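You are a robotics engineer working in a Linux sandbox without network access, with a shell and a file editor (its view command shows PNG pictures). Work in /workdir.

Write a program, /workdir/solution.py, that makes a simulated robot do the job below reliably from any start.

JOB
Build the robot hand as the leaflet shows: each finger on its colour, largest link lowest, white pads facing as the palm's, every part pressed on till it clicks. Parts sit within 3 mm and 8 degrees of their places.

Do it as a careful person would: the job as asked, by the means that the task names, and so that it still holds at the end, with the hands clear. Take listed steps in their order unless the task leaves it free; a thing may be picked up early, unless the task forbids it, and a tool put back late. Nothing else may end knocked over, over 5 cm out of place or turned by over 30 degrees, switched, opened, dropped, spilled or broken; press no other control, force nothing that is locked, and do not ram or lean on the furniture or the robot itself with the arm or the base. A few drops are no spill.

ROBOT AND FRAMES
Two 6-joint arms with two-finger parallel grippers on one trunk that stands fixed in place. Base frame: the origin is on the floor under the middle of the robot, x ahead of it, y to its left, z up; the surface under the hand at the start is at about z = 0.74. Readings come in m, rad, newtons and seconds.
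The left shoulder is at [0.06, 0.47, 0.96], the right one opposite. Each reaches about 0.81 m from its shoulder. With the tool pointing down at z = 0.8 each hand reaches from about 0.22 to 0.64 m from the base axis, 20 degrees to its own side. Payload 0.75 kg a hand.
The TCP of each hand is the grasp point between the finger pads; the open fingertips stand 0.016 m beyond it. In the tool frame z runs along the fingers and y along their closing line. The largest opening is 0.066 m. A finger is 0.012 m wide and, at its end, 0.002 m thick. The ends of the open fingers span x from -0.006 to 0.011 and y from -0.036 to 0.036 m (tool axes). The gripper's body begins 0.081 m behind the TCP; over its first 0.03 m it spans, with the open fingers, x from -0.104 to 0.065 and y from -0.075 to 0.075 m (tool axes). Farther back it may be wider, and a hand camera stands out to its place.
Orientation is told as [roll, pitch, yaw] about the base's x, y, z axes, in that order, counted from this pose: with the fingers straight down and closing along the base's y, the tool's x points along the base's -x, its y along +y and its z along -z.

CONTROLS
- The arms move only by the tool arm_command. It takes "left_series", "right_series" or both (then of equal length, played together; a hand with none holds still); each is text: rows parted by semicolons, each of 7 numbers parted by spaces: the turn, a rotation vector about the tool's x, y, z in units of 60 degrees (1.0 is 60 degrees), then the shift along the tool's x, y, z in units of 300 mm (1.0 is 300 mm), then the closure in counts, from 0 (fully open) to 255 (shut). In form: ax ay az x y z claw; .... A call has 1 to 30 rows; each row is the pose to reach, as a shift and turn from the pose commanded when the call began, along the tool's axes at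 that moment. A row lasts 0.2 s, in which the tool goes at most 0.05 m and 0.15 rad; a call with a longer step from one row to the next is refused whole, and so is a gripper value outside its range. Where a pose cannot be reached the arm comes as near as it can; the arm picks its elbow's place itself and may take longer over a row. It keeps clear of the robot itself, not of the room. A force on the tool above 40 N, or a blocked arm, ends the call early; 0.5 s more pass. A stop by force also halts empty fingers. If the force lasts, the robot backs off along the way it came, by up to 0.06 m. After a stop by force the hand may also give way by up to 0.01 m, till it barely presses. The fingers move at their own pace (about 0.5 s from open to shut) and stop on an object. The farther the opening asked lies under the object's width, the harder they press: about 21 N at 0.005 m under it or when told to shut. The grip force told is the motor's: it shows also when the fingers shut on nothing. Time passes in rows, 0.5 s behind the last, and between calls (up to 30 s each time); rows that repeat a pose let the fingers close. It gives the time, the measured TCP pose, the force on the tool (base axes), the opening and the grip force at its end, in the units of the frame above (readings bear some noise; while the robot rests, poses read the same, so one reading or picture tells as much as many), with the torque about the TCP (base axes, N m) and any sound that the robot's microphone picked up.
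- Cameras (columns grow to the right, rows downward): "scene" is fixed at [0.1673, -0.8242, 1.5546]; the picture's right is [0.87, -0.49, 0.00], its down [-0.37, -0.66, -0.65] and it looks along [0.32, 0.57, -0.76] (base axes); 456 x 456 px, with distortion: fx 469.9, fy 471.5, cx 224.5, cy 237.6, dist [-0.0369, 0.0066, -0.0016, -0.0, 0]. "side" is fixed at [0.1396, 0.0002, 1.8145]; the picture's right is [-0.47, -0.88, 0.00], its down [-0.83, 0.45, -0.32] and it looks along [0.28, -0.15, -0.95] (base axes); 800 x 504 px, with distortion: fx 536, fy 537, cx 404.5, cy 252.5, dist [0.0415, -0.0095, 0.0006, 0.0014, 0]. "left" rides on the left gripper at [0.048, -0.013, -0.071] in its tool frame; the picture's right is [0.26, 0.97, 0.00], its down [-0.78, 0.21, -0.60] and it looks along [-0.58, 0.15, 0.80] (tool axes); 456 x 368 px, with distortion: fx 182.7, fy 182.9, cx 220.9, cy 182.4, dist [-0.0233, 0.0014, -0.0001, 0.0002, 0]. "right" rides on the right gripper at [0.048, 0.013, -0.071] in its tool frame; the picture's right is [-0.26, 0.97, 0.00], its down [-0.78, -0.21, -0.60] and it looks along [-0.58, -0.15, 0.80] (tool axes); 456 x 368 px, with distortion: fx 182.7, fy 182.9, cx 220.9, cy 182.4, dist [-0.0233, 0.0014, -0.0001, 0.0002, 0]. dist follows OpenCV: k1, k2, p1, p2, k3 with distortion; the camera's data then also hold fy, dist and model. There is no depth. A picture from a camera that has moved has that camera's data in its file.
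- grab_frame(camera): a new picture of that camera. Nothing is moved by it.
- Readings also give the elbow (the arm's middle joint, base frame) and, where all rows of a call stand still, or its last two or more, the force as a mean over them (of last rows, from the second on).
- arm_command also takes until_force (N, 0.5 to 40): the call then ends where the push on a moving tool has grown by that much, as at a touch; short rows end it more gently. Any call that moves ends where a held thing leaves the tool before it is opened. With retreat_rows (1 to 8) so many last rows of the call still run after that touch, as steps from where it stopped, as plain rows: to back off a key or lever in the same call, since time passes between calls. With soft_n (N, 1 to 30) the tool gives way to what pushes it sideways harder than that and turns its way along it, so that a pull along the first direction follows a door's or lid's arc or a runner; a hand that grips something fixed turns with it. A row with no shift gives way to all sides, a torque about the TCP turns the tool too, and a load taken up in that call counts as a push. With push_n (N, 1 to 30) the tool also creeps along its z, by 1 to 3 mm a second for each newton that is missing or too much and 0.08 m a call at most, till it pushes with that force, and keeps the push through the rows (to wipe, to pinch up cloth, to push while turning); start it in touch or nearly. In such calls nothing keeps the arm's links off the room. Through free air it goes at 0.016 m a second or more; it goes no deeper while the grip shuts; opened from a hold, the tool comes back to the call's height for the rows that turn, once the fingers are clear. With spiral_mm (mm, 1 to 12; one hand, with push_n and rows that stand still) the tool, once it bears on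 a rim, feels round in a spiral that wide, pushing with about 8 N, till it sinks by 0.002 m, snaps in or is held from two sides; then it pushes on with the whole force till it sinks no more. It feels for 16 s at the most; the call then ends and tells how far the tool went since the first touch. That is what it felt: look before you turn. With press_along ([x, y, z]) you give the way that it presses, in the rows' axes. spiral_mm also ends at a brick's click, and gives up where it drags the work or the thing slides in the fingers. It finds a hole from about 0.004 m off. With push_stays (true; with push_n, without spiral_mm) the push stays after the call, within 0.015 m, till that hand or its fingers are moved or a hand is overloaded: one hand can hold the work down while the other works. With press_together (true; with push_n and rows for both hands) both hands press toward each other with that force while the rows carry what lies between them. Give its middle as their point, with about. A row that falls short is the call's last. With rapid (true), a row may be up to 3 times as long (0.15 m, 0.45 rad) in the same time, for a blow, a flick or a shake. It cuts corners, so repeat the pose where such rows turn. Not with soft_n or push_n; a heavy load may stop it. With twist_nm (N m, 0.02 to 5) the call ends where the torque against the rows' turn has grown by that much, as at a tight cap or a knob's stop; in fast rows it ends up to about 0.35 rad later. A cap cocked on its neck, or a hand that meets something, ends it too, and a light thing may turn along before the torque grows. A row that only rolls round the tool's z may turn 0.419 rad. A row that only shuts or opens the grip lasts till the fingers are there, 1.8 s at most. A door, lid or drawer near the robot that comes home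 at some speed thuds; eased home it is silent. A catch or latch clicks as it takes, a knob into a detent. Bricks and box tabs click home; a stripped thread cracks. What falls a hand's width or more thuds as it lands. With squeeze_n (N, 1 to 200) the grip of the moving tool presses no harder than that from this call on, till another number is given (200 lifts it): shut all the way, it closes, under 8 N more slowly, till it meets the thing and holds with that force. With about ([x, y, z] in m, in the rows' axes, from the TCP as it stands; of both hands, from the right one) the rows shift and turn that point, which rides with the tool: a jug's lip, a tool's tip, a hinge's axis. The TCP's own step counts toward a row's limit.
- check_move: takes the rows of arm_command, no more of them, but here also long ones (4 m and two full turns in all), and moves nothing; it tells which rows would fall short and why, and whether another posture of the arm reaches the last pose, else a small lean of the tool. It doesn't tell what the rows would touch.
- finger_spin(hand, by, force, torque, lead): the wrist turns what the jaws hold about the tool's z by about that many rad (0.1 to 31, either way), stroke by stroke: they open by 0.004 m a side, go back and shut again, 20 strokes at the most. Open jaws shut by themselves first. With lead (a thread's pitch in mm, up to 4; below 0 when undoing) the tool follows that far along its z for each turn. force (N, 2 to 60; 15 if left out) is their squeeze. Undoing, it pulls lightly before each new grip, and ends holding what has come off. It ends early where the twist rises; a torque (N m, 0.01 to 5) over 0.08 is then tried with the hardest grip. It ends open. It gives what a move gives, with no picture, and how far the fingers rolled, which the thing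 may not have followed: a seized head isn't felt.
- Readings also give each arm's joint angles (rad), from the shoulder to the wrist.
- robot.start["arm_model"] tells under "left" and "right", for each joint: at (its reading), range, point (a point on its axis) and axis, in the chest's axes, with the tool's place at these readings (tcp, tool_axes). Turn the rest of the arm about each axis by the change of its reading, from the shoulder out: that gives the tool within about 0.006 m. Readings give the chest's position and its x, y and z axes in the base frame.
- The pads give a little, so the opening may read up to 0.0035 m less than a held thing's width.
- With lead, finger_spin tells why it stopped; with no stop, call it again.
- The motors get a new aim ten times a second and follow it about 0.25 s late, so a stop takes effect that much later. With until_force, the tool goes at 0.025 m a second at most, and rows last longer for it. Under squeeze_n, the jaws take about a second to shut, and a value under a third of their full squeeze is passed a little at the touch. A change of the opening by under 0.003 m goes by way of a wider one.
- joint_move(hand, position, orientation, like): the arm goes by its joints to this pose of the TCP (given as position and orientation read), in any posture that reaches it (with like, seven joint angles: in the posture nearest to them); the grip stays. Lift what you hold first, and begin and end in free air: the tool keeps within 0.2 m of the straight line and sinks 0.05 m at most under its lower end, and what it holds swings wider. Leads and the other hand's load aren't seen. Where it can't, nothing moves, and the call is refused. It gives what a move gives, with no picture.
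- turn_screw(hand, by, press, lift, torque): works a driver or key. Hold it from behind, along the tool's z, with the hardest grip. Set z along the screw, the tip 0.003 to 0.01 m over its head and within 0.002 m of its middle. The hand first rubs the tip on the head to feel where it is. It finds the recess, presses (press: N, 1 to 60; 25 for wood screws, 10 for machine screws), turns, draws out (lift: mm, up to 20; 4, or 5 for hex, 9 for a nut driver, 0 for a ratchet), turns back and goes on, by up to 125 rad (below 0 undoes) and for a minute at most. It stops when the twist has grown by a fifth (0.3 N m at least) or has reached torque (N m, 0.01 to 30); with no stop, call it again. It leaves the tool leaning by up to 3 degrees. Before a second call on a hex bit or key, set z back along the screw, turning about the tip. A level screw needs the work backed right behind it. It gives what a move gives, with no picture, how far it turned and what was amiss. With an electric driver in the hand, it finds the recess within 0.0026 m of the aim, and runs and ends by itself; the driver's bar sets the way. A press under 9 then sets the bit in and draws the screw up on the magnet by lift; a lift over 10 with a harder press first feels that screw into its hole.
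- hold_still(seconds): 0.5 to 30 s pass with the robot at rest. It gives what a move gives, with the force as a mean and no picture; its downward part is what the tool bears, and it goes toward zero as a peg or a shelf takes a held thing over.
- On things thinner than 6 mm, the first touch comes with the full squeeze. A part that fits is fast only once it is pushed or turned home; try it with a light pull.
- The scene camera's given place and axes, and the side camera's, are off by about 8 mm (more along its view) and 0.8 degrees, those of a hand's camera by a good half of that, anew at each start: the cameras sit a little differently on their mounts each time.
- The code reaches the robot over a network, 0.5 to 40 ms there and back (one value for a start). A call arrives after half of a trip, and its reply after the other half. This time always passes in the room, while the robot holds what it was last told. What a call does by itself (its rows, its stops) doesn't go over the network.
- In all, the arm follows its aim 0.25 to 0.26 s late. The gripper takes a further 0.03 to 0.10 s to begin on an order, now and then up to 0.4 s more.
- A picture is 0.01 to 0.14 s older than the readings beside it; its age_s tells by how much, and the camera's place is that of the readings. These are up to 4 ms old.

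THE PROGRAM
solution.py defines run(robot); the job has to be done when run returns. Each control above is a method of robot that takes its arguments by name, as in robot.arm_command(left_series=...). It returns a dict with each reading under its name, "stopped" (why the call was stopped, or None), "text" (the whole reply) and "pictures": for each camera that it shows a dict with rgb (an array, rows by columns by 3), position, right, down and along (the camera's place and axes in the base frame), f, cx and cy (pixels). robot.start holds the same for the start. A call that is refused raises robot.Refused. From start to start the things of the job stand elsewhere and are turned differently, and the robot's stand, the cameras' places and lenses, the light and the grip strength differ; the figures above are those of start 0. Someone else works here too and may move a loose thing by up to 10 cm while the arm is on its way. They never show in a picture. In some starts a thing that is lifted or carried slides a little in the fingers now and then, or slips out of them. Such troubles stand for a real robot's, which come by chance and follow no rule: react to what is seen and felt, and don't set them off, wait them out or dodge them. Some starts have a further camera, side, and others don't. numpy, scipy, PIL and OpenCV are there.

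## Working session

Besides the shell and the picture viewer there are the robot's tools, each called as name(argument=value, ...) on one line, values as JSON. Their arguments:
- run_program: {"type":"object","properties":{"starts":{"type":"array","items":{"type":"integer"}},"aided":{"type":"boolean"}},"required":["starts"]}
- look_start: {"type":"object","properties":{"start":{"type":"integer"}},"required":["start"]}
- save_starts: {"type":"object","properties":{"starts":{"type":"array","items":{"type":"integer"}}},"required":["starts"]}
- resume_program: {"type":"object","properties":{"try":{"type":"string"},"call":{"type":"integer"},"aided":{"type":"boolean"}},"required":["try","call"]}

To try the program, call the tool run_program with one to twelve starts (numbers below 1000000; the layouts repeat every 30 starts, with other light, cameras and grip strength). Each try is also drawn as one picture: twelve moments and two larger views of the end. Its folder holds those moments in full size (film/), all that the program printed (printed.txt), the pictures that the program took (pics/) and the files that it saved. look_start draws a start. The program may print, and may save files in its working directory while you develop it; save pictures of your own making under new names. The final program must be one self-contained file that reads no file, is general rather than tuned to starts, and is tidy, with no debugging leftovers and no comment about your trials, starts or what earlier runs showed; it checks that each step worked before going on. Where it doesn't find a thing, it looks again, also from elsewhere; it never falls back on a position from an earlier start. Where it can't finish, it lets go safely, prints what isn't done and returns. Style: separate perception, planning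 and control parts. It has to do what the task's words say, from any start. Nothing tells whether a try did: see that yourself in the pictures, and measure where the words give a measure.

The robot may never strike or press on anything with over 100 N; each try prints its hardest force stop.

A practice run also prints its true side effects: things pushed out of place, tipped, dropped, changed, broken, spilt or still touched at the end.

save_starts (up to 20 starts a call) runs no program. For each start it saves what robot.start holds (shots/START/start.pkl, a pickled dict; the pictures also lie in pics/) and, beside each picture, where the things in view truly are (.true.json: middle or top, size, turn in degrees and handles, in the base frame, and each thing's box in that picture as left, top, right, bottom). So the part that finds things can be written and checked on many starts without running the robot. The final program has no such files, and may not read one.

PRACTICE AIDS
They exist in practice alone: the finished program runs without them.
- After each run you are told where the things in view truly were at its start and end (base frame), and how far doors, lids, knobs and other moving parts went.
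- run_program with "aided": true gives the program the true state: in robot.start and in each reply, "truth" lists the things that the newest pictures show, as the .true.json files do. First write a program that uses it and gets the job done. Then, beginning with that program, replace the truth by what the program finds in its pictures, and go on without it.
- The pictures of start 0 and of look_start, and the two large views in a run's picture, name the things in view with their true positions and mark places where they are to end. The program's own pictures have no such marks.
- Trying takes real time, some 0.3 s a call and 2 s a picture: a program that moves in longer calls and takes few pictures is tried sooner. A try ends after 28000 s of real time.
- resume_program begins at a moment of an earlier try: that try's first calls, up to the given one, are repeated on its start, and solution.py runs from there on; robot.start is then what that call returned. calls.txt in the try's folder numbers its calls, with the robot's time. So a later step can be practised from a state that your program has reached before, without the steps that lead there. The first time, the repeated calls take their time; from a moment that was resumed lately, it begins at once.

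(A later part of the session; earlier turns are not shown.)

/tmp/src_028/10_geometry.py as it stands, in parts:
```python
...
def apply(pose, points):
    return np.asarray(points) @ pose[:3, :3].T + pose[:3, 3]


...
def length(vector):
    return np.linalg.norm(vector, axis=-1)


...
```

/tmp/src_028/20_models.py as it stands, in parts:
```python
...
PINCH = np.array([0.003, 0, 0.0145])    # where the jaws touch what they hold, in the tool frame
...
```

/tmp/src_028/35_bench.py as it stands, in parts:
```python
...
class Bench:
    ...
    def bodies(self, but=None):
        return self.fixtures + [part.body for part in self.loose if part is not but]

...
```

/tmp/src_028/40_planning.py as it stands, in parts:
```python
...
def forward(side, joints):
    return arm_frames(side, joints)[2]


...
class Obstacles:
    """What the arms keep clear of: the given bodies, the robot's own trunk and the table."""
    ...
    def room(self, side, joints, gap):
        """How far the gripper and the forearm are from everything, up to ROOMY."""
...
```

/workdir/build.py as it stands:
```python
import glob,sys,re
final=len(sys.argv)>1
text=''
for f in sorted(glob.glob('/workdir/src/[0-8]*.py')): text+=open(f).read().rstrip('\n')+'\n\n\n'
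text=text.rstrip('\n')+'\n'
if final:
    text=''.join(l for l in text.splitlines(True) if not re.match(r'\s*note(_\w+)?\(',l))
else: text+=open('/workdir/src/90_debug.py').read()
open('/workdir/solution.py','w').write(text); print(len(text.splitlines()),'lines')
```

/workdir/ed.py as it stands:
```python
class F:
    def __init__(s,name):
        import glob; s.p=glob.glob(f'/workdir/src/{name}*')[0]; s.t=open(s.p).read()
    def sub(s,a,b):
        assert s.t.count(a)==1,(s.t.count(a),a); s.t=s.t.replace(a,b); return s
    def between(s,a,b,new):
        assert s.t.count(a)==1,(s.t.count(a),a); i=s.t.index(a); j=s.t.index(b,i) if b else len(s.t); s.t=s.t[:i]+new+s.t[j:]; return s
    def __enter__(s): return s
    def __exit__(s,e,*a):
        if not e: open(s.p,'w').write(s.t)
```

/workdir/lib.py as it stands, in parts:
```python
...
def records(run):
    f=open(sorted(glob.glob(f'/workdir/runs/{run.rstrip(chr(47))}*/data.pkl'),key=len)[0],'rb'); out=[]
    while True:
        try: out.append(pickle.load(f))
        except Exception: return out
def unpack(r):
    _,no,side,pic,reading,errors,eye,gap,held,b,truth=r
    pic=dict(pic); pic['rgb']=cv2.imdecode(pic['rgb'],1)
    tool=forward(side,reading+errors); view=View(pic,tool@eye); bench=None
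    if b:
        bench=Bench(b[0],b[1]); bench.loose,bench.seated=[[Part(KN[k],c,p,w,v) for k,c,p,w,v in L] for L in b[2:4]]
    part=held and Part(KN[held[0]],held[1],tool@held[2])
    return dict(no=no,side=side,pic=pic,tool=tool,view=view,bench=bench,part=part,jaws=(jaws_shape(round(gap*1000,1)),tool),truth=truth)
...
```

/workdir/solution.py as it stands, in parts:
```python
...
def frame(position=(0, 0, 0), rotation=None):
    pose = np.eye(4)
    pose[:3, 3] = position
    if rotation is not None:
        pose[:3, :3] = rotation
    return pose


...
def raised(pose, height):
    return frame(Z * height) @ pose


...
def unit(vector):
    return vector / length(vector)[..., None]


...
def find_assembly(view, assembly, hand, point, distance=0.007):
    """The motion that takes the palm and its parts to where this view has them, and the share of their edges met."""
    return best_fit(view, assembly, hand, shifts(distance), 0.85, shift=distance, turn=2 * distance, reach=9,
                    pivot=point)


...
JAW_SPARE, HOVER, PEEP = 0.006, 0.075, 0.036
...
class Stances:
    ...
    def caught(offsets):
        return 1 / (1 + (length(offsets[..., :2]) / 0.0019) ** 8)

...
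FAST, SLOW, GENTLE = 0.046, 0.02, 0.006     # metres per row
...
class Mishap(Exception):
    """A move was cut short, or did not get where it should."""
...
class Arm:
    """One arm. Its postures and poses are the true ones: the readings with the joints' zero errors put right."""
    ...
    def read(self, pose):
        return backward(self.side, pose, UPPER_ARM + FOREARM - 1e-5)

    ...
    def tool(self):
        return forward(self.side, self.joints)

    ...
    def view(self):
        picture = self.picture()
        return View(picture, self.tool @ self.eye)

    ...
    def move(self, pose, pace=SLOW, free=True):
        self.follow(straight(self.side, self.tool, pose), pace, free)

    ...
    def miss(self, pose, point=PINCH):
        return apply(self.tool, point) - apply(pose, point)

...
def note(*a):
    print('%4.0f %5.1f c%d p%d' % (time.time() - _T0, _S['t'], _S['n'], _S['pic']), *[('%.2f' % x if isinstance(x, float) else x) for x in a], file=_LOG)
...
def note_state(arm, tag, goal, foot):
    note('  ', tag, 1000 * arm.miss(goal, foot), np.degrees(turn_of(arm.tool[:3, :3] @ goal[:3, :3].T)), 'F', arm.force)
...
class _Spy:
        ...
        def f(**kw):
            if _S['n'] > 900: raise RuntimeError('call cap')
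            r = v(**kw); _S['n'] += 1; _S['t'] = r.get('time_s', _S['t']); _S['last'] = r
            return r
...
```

View /tmp/s.png

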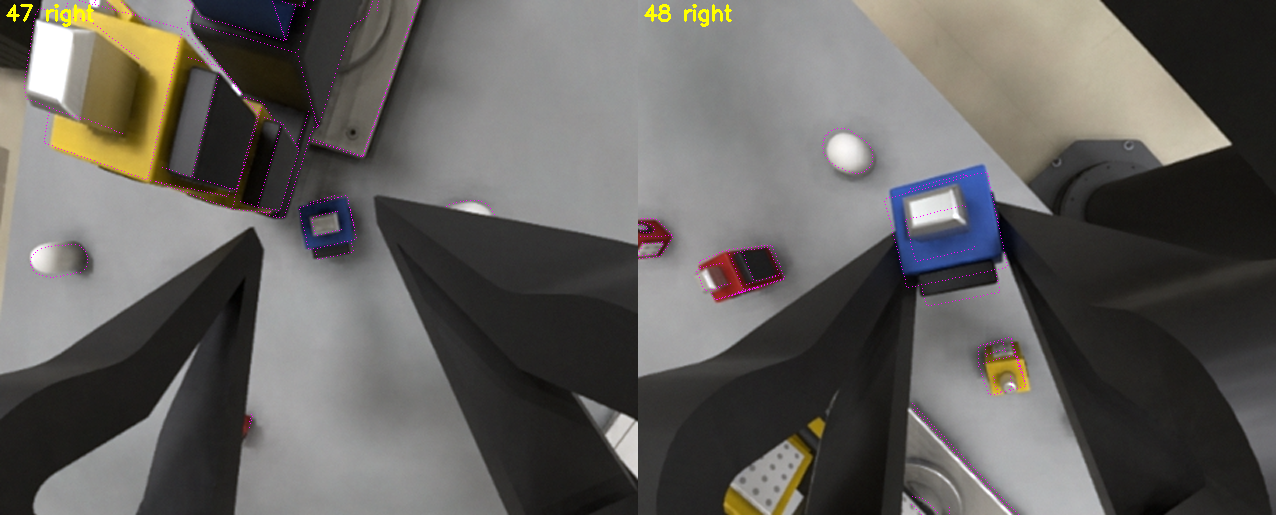

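```bash
cd /workdir && sed -n '219,224p' runs/028_start367/calls.txt | cut -c1-420; cat > t95.py <<'E'
from lib import *
import sys
np.set_printoptions(linewidth=200,suppress=True,precision=1)
run=sys.argv[1]; lo,hi=map(int,sys.argv[2:4]); b=None
for r in records(run):
    if r[0]=='pic': err=r[5]; last=r
    elif r[0]=='move' and lo<=r[1]<=hi:
        _,c,side,cmd,rd,tr,bias,F,T,gap,rows,extra=r
        if b is None: b=unpack(last)['bench']
        rooms=[('%s'%n, round(1000*Obstacles([body]).room(side,rd+err,gap),1)) for n,body in zip(['palm']+[str(p) for p in b.seated]+['leaf']+[str(p) for p in b.loose], b.bodies())]
        print(c,'cmd',np.degrees(cmd),'rd-cmd',np.degrees(rd-cmd),'F',np.array(F),np.array(T),[x for x in rooms if x[1]<12])
E
OMP_NUM_THREADS=1 python t95.py 028_start367 217 224
```

```text
219 545.8 s arm_command
220 546.9 s arm_command
221 548.7 s arm_command
222 551.3 s arm_command
223 552.2 s arm_command
224 553.8 s arm_command
217 cmd [15.2 49.2 67.2 31.1 74.9 62.3] rd-cmd [ 0.2  0.   0.4 -0.5  0.   0.3] F [-1.1  0.7  3.6] [-0.   0.1  0. ] [('palm', np.float64(1.7)), ('yellow knuckle', np.float64(4.1)), ('blue long link', np.float64(10.1))]
218 cmd [15.1 50.4 66.3 31.1 73.9 61.7] rd-cmd [ 0.1  0.1  1.1 -0.1 -0.1  0.1] F [-3.8 -1.   0.4] [0.  0.1 0. ] [('palm', np.float64(3.5)), ('yellow knuckle', np.float64(9.2)), ('yellow long link', np.float64(11.9)), ('blue long link', np.float64(5.3))]
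219 cmd [15.5 52.5 67.2 31.2 72.2 60.7] rd-cmd [-0.2  0.4  0.5 -0.   0.   0. ] F [-3.2 -0.2  1. ] [-0.  0. -0.] [('palm', np.float64(6.3)), ('yellow long link', np.float64(8.5)), ('blue long link', np.float64(2.9))]
220 cmd [15.5 52.5 67.2 31.2 72.2 60.7] rd-cmd [-0.2  0.4  0.5 -0.1 -0.1  0.2] F [ 0.9 -1.1  4.2] [0.1 0.1 0.1] [('palm', np.float64(6.3)), ('yellow long link', np.float64(8.2)), ('blue long link', np.float64(-3.0))]
221 cmd [15.5 43.4 65.  29.6 80.  65.4] rd-cmd [-0.2  5.9  1.5 -0.5 -2.   0.4] F [ 19.2   6.7 -21.6] [-0.1 -0.3 -0.2] [('palm', np.float64(5.5)), ('yellow knuckle', np.float64(5.3)), ('blue long link', np.float64(4.7))]
222 cmd [ 47.5  29.   96.3  -6.6  85.1 -12.5] rd-cmd [-32.2  20.1 -36.8  34.9   7.2  86. ] F [-2.8 -0.9  0.2] [-0.  -0.1 -0. ] [('yellow knuckle', np.float64(6.2)), ('yellow long link', np.float64(7.5))]
223 cmd [15.3 49.1 59.5 28.2 92.3 73.5] rd-cmd [-0.   0.1 -0.7 -0.   0.9  0.3] F [-6.2 -2.  -0.3] [-0.1 -0.1  0. ] [('yellow knuckle', np.float64(7.6)), ('yellow long link', np.float64(8.2))]
224 cmd [15.3 44.2 55.  28.9 98.6 76.3] rd-cmd [-0.   1.7 -0.5 -0.   0.4  0.4] F [ 1.1  0.  -1.2] [-0.  -0.1 -0. ] []
```

```bash
cd /workdir && cat > t96.py <<'E'
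# how far do free lifts after a grip normally fall short, and with what force
from lib import *
np.set_printoptions(linewidth=200,suppress=True,precision=1)
out=[]
for d in sorted(glob.glob('runs/02[5-8]_*')):
    run=os.path.basename(d); R=[r for r in records(run) if r[0] in('move','goal')]
    prevgap={}; state=0
    for r in R:
        if r[0]=='move':
            _,c,side,cmd,rd,tr,bias,F,T,gap,rows,extra=r
            if state==1: state=2; last=(c,np.array(F),gap)
            elif rows==2 and prevgap.get(side,0)-gap>0.006 and gap>0.015: state=1
            prevgap[side]=gap
        elif state==2:
            _,c,side,q,rd,free=r; state=0
            m=1000*(apply(forward(side,rd),PINCH)-apply(forward(side,q),PINCH))
            if free: out.append((length(m),length(last[1]),run,c,m,last[1]))
print(len(out),np.percentile([o[0] for o in out],[50,90,99]),np.percentile([o[1] for o in out],[50,90,99]))
for o in sorted(out,key=lambda o:-o[0])[:8]: print(o[2:])
print()
for o in sorted(out,key=lambda o:-o[1])[:6]: print(o[2:])
E
OMP_NUM_THREADS=1 python t96.py; cat /tmp/c.txt | wc -l;  grep -v ' ok ' /tmp/c.txt | cut -c1-330
```

```text
698 [1.7 2.9 4.5] [2.9 3.8 6. ]
('028_start367', 221, array([ -6.3,  -4.6, -39.7]), array([ 19.2,   6.7, -21.6]))
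('025_start328', 297, array([2.7, 1. , 5. ]), array([ 0.9,  0.2, -2.1]))
('025_start325', 467, array([ 3.7, -3.1,  2.1]), array([-0.3, -0.2, -2.4]))
('028_start371', 190, array([1.2, 2.9, 4.1]), array([ 0.2,  0.6, -2.4]))
('025_start325', 306, array([3.6, 2. , 2.5]), array([-0.5,  1.6, -2.4]))
('025_start327', 391, array([3.7, 1.3, 2.5]), array([ 0.5,  0.9, -2. ]))
('025_start327', 182, array([3.6, 2.4, 1.5]), array([ 0.1,  0.3, -2.5]))
('028_start370', 436, array([-3.8,  1.6, -1.7]), array([ 3.5, -2.4, -2.2]))

('028_start367', 221, array([ -6.3,  -4.6, -39.7]), array([ 19.2,   6.7, -21.6]))
('025_start333', 55, array([-1.2,  0.8, -1.7]), array([ 5.8,  5. , -1.8]))
('028_start363', 73, array([-1. , -0.8, -0.2]), array([ 5.2,  5.7, -1.1]))
('026_start346', 260, array([-0.6,  2. ,  1. ]), array([ 2.9,  6.3, -1.9]))
('028_start370', 229, array([-1.3, -1.6, -1.1]), array([ 3.3, -4.7, -3.7]))
('025_start323', 338, array([ 1. , -0.6,  0.7]), array([ 5.8, -3.1, -1.1]))
68
```

```bash
cd /workdir && python - <<'E'
from ed import F
with F('50') as f:
    f.sub('''    def press(self, force, sink=0.0):''','''    def draw_up(self, pose):
        """Lifts the tool to the pose. Where it catches on something, it sinks again and gives way to the side."""
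        for _ in range(3):
            self.move(pose)
            note_state(self, "drawn up", pose, PINCH)
            if self.miss(pose)[2] > -0.015:
                return
            aside, self.bias = frame(0.007 * unit(self.force * (1, 1, 0) + 1e-9 * X)), np.zeros(6)
            self.move(aside @ raised(self.tool, -0.01), free=False)
            pose = aside @ pose
        raise Mishap("the hand is caught on something")

    def press(self, force, sink=0.0):''')
with F('60') as f:
    f.sub("        arm.move(raised(grip, HOVER))\n","        arm.draw_up(raised(grip, HOVER))\n")
E
python build.py && OMP_NUM_THREADS=1 python - <<'E'
from lib import *
for r in records('028_start367'):
    if r[0]=='pic' and r[1]==47: err=r[5]
    if r[0]=='move' and r[1]==220: m=r
open('solution.py','a').write(f'''
def run(robot):
    arm=Arm(_Spy(robot),"right"); arm.errors=np.array({err.tolist()}); arm.command=np.array({m[3].tolist()}); arm.trend=np.array({m[5].tolist()}); arm.bias=np.array({m[6].tolist()}); arm.opening=0
    print(arm.gap, np.degrees(arm.reading), np.degrees({m[4].tolist()}))
    try: arm.draw_up(raised(arm.tool,HOVER+0.003))
    except Mishap as e: print(e)
    print(open("log.txt").read())
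''')
E
```

```text
2323 lines
```

resume_program(try="028_start367", call=220, aided=true)

```text
start 367: the program ran to its end; ended at 549 s after 1 calls; force stops 0; side effects: hand blue mid is still touched; picture: runs/029_start367/film.png
truly, at the start (base frame, m): red knuckle middle [0.387, 0.009, 0.768], turned 168.0 degrees; red long link middle [0.439, -0.325, 0.763], turned 71.0 degrees; red short link middle [0.499, -0.412, 0.758], turned -177.0 degrees; fingertip middle [0.307, 0.176, 0.755], turned 57.0 degrees; green knuckle middle [0.514, 0.052, 0.768], turned -157.0 degrees; green long link middle [0.318, -0.077, 0.763], turned -100.0 degrees; green short link middle [0.304, 0.052, 0.758], turned 151.0 degrees; fingertip middle [0.325, -0.326, 0.755], turned 139.0 degrees; blue knuckle middle [0.409, -0.214, 0.768], turned -134.0 degrees; blue long link middle [0.518, -0.234, 0.763], turned -151.0 degrees; blue short link middle [0.538, 0.209, 0.758], turned -97.0 degrees; fingertip middle [0.462, 0.143, 0.755], turned 92.0 degrees; yellow knuckle middle [0.435, 0.222, 0.768], turned -112.0 degrees; yellow long link middle [0.509, -0.332, 0.763], turned -1.0 degrees; yellow short link middle [0.616, -0.091, 0.758], turned 27.0 degrees; fingertip middle [0.596, -0.204, 0.755], turned -99.0 degrees
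truly, at the end (base frame, m): red knuckle middle [0.477, -0.058, 0.864], turned -91.0 degrees; red long link middle [0.439, -0.325, 0.763], turned 71.0 degrees; red short link middle [0.499, -0.412, 0.758], turned -177.0 degrees; fingertip middle [0.307, 0.176, 0.755], turned 57.0 degrees; green knuckle middle [0.477, -0.111, 0.864], turned -91.0 degrees; green long link middle [0.318, -0.077, 0.763], turned -100.0 degrees; green short link middle [0.304, 0.052, 0.758], turned 151.0 degrees; fingertip middle [0.325, -0.326, 0.755], turned 139.0 degrees; blue knuckle middle [0.477, -0.162, 0.864], turned -91.0 degrees; blue long link middle [0.517, -0.235, 0.841], turned -151.0 degrees; blue short link middle [0.538, 0.209, 0.758], turned -97.0 degrees; fingertip middle [0.462, 0.143, 0.755], turned 92.0 degrees; yellow knuckle middle [0.477, -0.218, 0.821], turned -90.0 degrees; yellow long link middle [0.477, -0.219, 0.862], turned -90.0 degrees; yellow short link middle [0.344, -0.152, 0.758], turned -30.0 degrees; fingertip middle [0.596, -0.204, 0.755], turned -99.0 degrees
0.027 [15.3 52.6 67.8 31.1 71.8 60.5] [15.4 52.9 67.7 31.1 72.1 60.8]
 464 548.5 c1 p0    drawn up [-1.  -0.3 -0.6] [-0.2  0.3  0.1] F [ 1.2  0.6 -2. ]
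```

```bash
cd /workdir && tail -9 solution.py | cut -c1-160 && python - <<'E'
s=open('solution.py').read()
a="    try: arm.draw_up(raised(arm.tool,HOVER+0.003))"
assert a in s
s=s.replace(a,"    try: arm.move(frame((-0.005,0,0.003))@arm.tool,GENTLE,free=False); arm.draw_up(frame((-0.002,0,0))@raised(arm.tool,HOVER))")
open('solution.py','w').write(s)
E
```

```text
    except Exception: note(traceback.format_exc()); print(traceback.format_exc()[-600:])
    note('END cpu %.0f' % time.process_time())

def run(robot):
    arm=Arm(_Spy(robot),"right"); arm.errors=np.array([-0.00672047192998707, -0.002445615886458793, -0.0003268380808846246, -0.0009625455150354327, -0.021317469
    print(arm.gap, np.degrees(arm.reading), np.degrees([0.26795954733740696, 0.9229249258457434, 1.1817678361824544, 0.5424271964259172, 1.2576102557655529, 1.0
    try: arm.draw_up(raised(arm.tool,HOVER+0.003))
    except Mishap as e: print(e)
    print(open("log.txt").read())
```

resume_program(try="028_start367", call=220, aided=true)

```text
start 367: the program ran to its end; ended at 553 s after 4 calls; force stops 0; side effects: hand blue mid is still touched; picture: runs/030_start367/film.png
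truly, at the start (base frame, m): red knuckle middle [0.387, 0.009, 0.768], turned 168.0 degrees; red long link middle [0.439, -0.325, 0.763], turned 71.0 degrees; red short link middle [0.499, -0.412, 0.758], turned -177.0 degrees; fingertip middle [0.307, 0.176, 0.755], turned 57.0 degrees; green knuckle middle [0.514, 0.052, 0.768], turned -157.0 degrees; green long link middle [0.318, -0.077, 0.763], turned -100.0 degrees; green short link middle [0.304, 0.052, 0.758], turned 151.0 degrees; fingertip middle [0.325, -0.326, 0.755], turned 139.0 degrees; blue knuckle middle [0.409, -0.214, 0.768], turned -134.0 degrees; blue long link middle [0.518, -0.234, 0.763], turned -151.0 degrees; blue short link middle [0.538, 0.209, 0.758], turned -97.0 degrees; fingertip middle [0.462, 0.143, 0.755], turned 92.0 degrees; yellow knuckle middle [0.435, 0.222, 0.768], turned -112.0 degrees; yellow long link middle [0.509, -0.332, 0.763], turned -1.0 degrees; yellow short link middle [0.616, -0.091, 0.758], turned 27.0 degrees; fingertip middle [0.596, -0.204, 0.755], turned -99.0 degrees
truly, at the end (base frame, m): red knuckle middle [0.477, -0.058, 0.864], turned -91.0 degrees; red long link middle [0.439, -0.325, 0.763], turned 71.0 degrees; red short link middle [0.499, -0.412, 0.758], turned -177.0 degrees; fingertip middle [0.307, 0.176, 0.755], turned 57.0 degrees; green knuckle middle [0.477, -0.111, 0.864], turned -91.0 degrees; green long link middle [0.318, -0.077, 0.763], turned -100.0 degrees; green short link middle [0.304, 0.052, 0.758], turned 151.0 degrees; fingertip middle [0.325, -0.326, 0.755], turned 139.0 degrees; blue knuckle middle [0.477, -0.162, 0.864], turned -91.0 degrees; blue long link middle [0.516, -0.235, 0.837], turned -152.0 degrees; blue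 short link middle [0.538, 0.209, 0.758], turned -97.0 degrees; fingertip middle [0.462, 0.143, 0.755], turned 92.0 degrees; yellow knuckle middle [0.475, -0.216, 0.824], turned -90.0 degrees; yellow long link middle [0.471, -0.213, 0.865], turned -90.0 degrees; yellow short link middle [0.344, -0.152, 0.758], turned -30.0 degrees; fingertip middle [0.596, -0.204, 0.755], turned -99.0 degrees
0.027 [15.3 52.6 67.8 31.1 71.8 60.5] [15.4 52.9 67.7 31.1 72.1 60.8]
   3 550.1 c2 p0    drawn up [ -3.1 -10.6 -37.3] [-1.4  3.5 -1.1] F [ 19.6   2.6 -11.3]
   6 553.1 c4 p0    drawn up [-2.5 -1.1 -3. ] [-0.3  0.6  0. ] F [ 4.5  1.1 -0.7]
```

```bash
cd /workdir && python - <<'E'
from ed import F
with F('50') as f:
    f.sub('''        """Lifts the tool to the pose. Where it catches on something, it sinks again and gives way to the side."""
        for _ in range(3):
''','''        """Lifts the tool to the pose, giving way to the side where it catches on something. Whether it caught."""
        for catches in range(3):
''')
    f.sub('''            if self.miss(pose)[2] > -0.015:
                return
''','''            if self.miss(pose)[2] > -0.015:
                return catches > 0
''')
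with F('60') as f:
    f.sub("        arm.draw_up(raised(grip, HOVER))\n","        self.jostled |= arm.draw_up(raised(grip, HOVER))\n")
    f.sub("# whether a finger may lean for having been pushed in vain","# whether a finger may lean for having been pushed or caught")
E
python build.py final && cp solution.py /tmp/final_a.py && cat > lint.py <<'E'
import ast,re,builtins,collections
src=open('solution.py').read(); tree=ast.parse(src)
words=collections.Counter(re.findall(r'[A-Za-z_]\w*',src))
top=set()
for n in ast.walk(tree):
    if isinstance(n,(ast.FunctionDef,ast.ClassDef)): top.add(n.name)
for n in tree.body:
    if isinstance(n,ast.Assign): top|={x.id for t in n.targets for x in ast.walk(t) if isinstance(x,ast.Name)}
    if isinstance(n,(ast.Import,ast.ImportFrom)): top|={(a.asname or a.name) for a in n.names}
print('used once:',[w for w in top if words[w]<2])
for f in ast.walk(tree):
    if isinstance(f,ast.FunctionDef):
        st={x.id for x in ast.walk(f) if isinstance(x,ast.Name) and isinstance(x.ctx,ast.Store)}|{a.arg for x in ast.walk(f) if isinstance(x,ast.arguments) for a in x.args}
        ld={x.id for x in ast.walk(f) if isinstance(x,ast.Name) and isinstance(x.ctx,ast.Load)}
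        if st-ld-{'_','self'}: print('unused in',f.name,st-ld-{'_','self'})
known=top|set(dir(builtins))|{x.id for x in ast.walk(tree) if isinstance(x,ast.Name) and isinstance(x.ctx,ast.Store)}|{a.arg for x in ast.walk(tree) if isinstance(x,ast.arguments) for a in x.args+[x.vararg,x.kwarg] if a}|{x.name for x in ast.walk(tree) if isinstance(x,ast.ExceptHandler)}
print('undefined:',{x.id for x in ast.walk(tree) if isinstance(x,ast.Name)}-known)
attrs=collections.Counter(x.attr for x in ast.walk(tree) if isinstance(x,ast.Attribute) and isinstance(x.ctx,ast.Load))
print('attributes never read:',{x.attr for x in ast.walk(tree) if isinstance(x,ast.Attribute) and isinstance(x.ctx,ast.Store)}-set(attrs))
print('long lines:',[i for i,l in enumerate(src.split('\n'),1) if len(l)>120])
E
python lint.py; grep -nE "note|truth|open\(|pickle|debug|TODO|print\(|sleep" solution.py; tail -14 solution.py; grep -n -B3 -A2 "^# ====" solution.py | grep -vE "====" | head -50; pgrep -af t94
```

```text
2225 lines
used once: ['run', 'NOTHING', '__str__']
unused in slides {'x'}
unused in straighten {'share'}
undefined: set()
attributes never read: set()
long lines: []
2221:        print("The hand is built.")
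2223:        print(f"Not done: {impasse}. Parts that are not on the hand: {', '.join(job.undone()) or 'none'}.")
        """The parts that are not on the hand."""
        return [f"{COLOURS[colour]} {kind.name}" for kind in LAYERS
                for colour in (self.bench.open_seats(kind) if self.bench else COLOURS)]


def run(robot):
    job = Job(robot)
    try:
        job.build()
        print("The hand is built.")
    except Impasse as impasse:
        print(f"Not done: {impasse}. Parts that are not on the hand: {', '.join(job.undone()) or 'none'}.")
    finally:
        job.finish()
16-from scipy.spatial import ConvexHull, KDTree
17-from scipy.spatial.transform import Rotation
18-
20-# Geometry
22-
23-X, Y, Z = np.eye(3)
--
152-    return distance, stuff
153-
154-
156-# Models: what the parts, the palm, the leaflet and the gripper look like
158-
159-NOTHING, RED, GREEN, BLUE, YELLOW, DARK, WHITE, METAL, UNKNOWN = range(9)
--
347-        return name_of(self.kind, self.colour)
348-
349-
351-# Perception
353-
354-CHROMA = np.array([[1, -0.5, -0.5], [-0.5, 1, -0.5], [-0.5, -0.5, 1], [0.5, 0.5, -1]], np.float32)
--
1033-            vars(known).update(vars(part))
1034-
1035-
1037-# Planning
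1039-
1040-# ---- The arms' kinematics: waist, shoulder, elbow, forearm roll, wrist, hand roll ------------------------------------
--
1472-    return places[(caught(places[:, None] - places) @ odds).argmax()]
1473-
1474-
1476-# Control
1478-
1479-# The joints are soft. Each sags under the hand's weight (rad per m of lever), and trails its command by its play.
--
1682-        self.send([self.command], SLOW)
1683-
1684-
1686-# The job
1688-
1689-PARKED = {side: backward(side, frame((0.33, y, 1.06), DOWN)) for side, y in zip(SIDES, (0.5, -0.5))}
```

```bash
cd /workdir && python - <<'E'
from ed import F
with F('30') as f:
    f.sub("pinch, (x, y, z) = apply(tool, PINCH), tool[:3, :3].T","pinch, y, z = apply(tool, PINCH), tool[:3, 1], tool[:3, 2]")
with F('60') as f:
    f.sub("        offset, share = find_assembly(arm.view(), rest + finger, arm.bodies, top.centre)\n        note(\"assembly\", share, ","        offset, _ = find_assembly(arm.view(), rest + finger, arm.bodies, top.centre)\n        note(\"assembly\", ")
E
python build.py final && python lint.py && cp solution.py /tmp/final_a.py && rm -rf /tmp/src_final_a && cp -r src /tmp/src_final_a && md5sum solution.py && ls runs/028_start360 && ls runs/028_start360/film | head -20
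```

```text
2225 lines
used once: ['NOTHING', '__str__', 'run']
undefined: set()
attributes never read: set()
long lines: []
c784f66ba4388103d1d739a5a3110615  solution.py
calls.txt
data.pkl
film
film.png
log.txt
pics
printed.txt
solution.py
00_0s.png
01_29s.png
02_70s.png
03_99s.png
04_160s.png
05_200s.png
06_270s.png
07_342s.png
08_428s.png
09_537s.png
10_699s.png
11_856s.png
```

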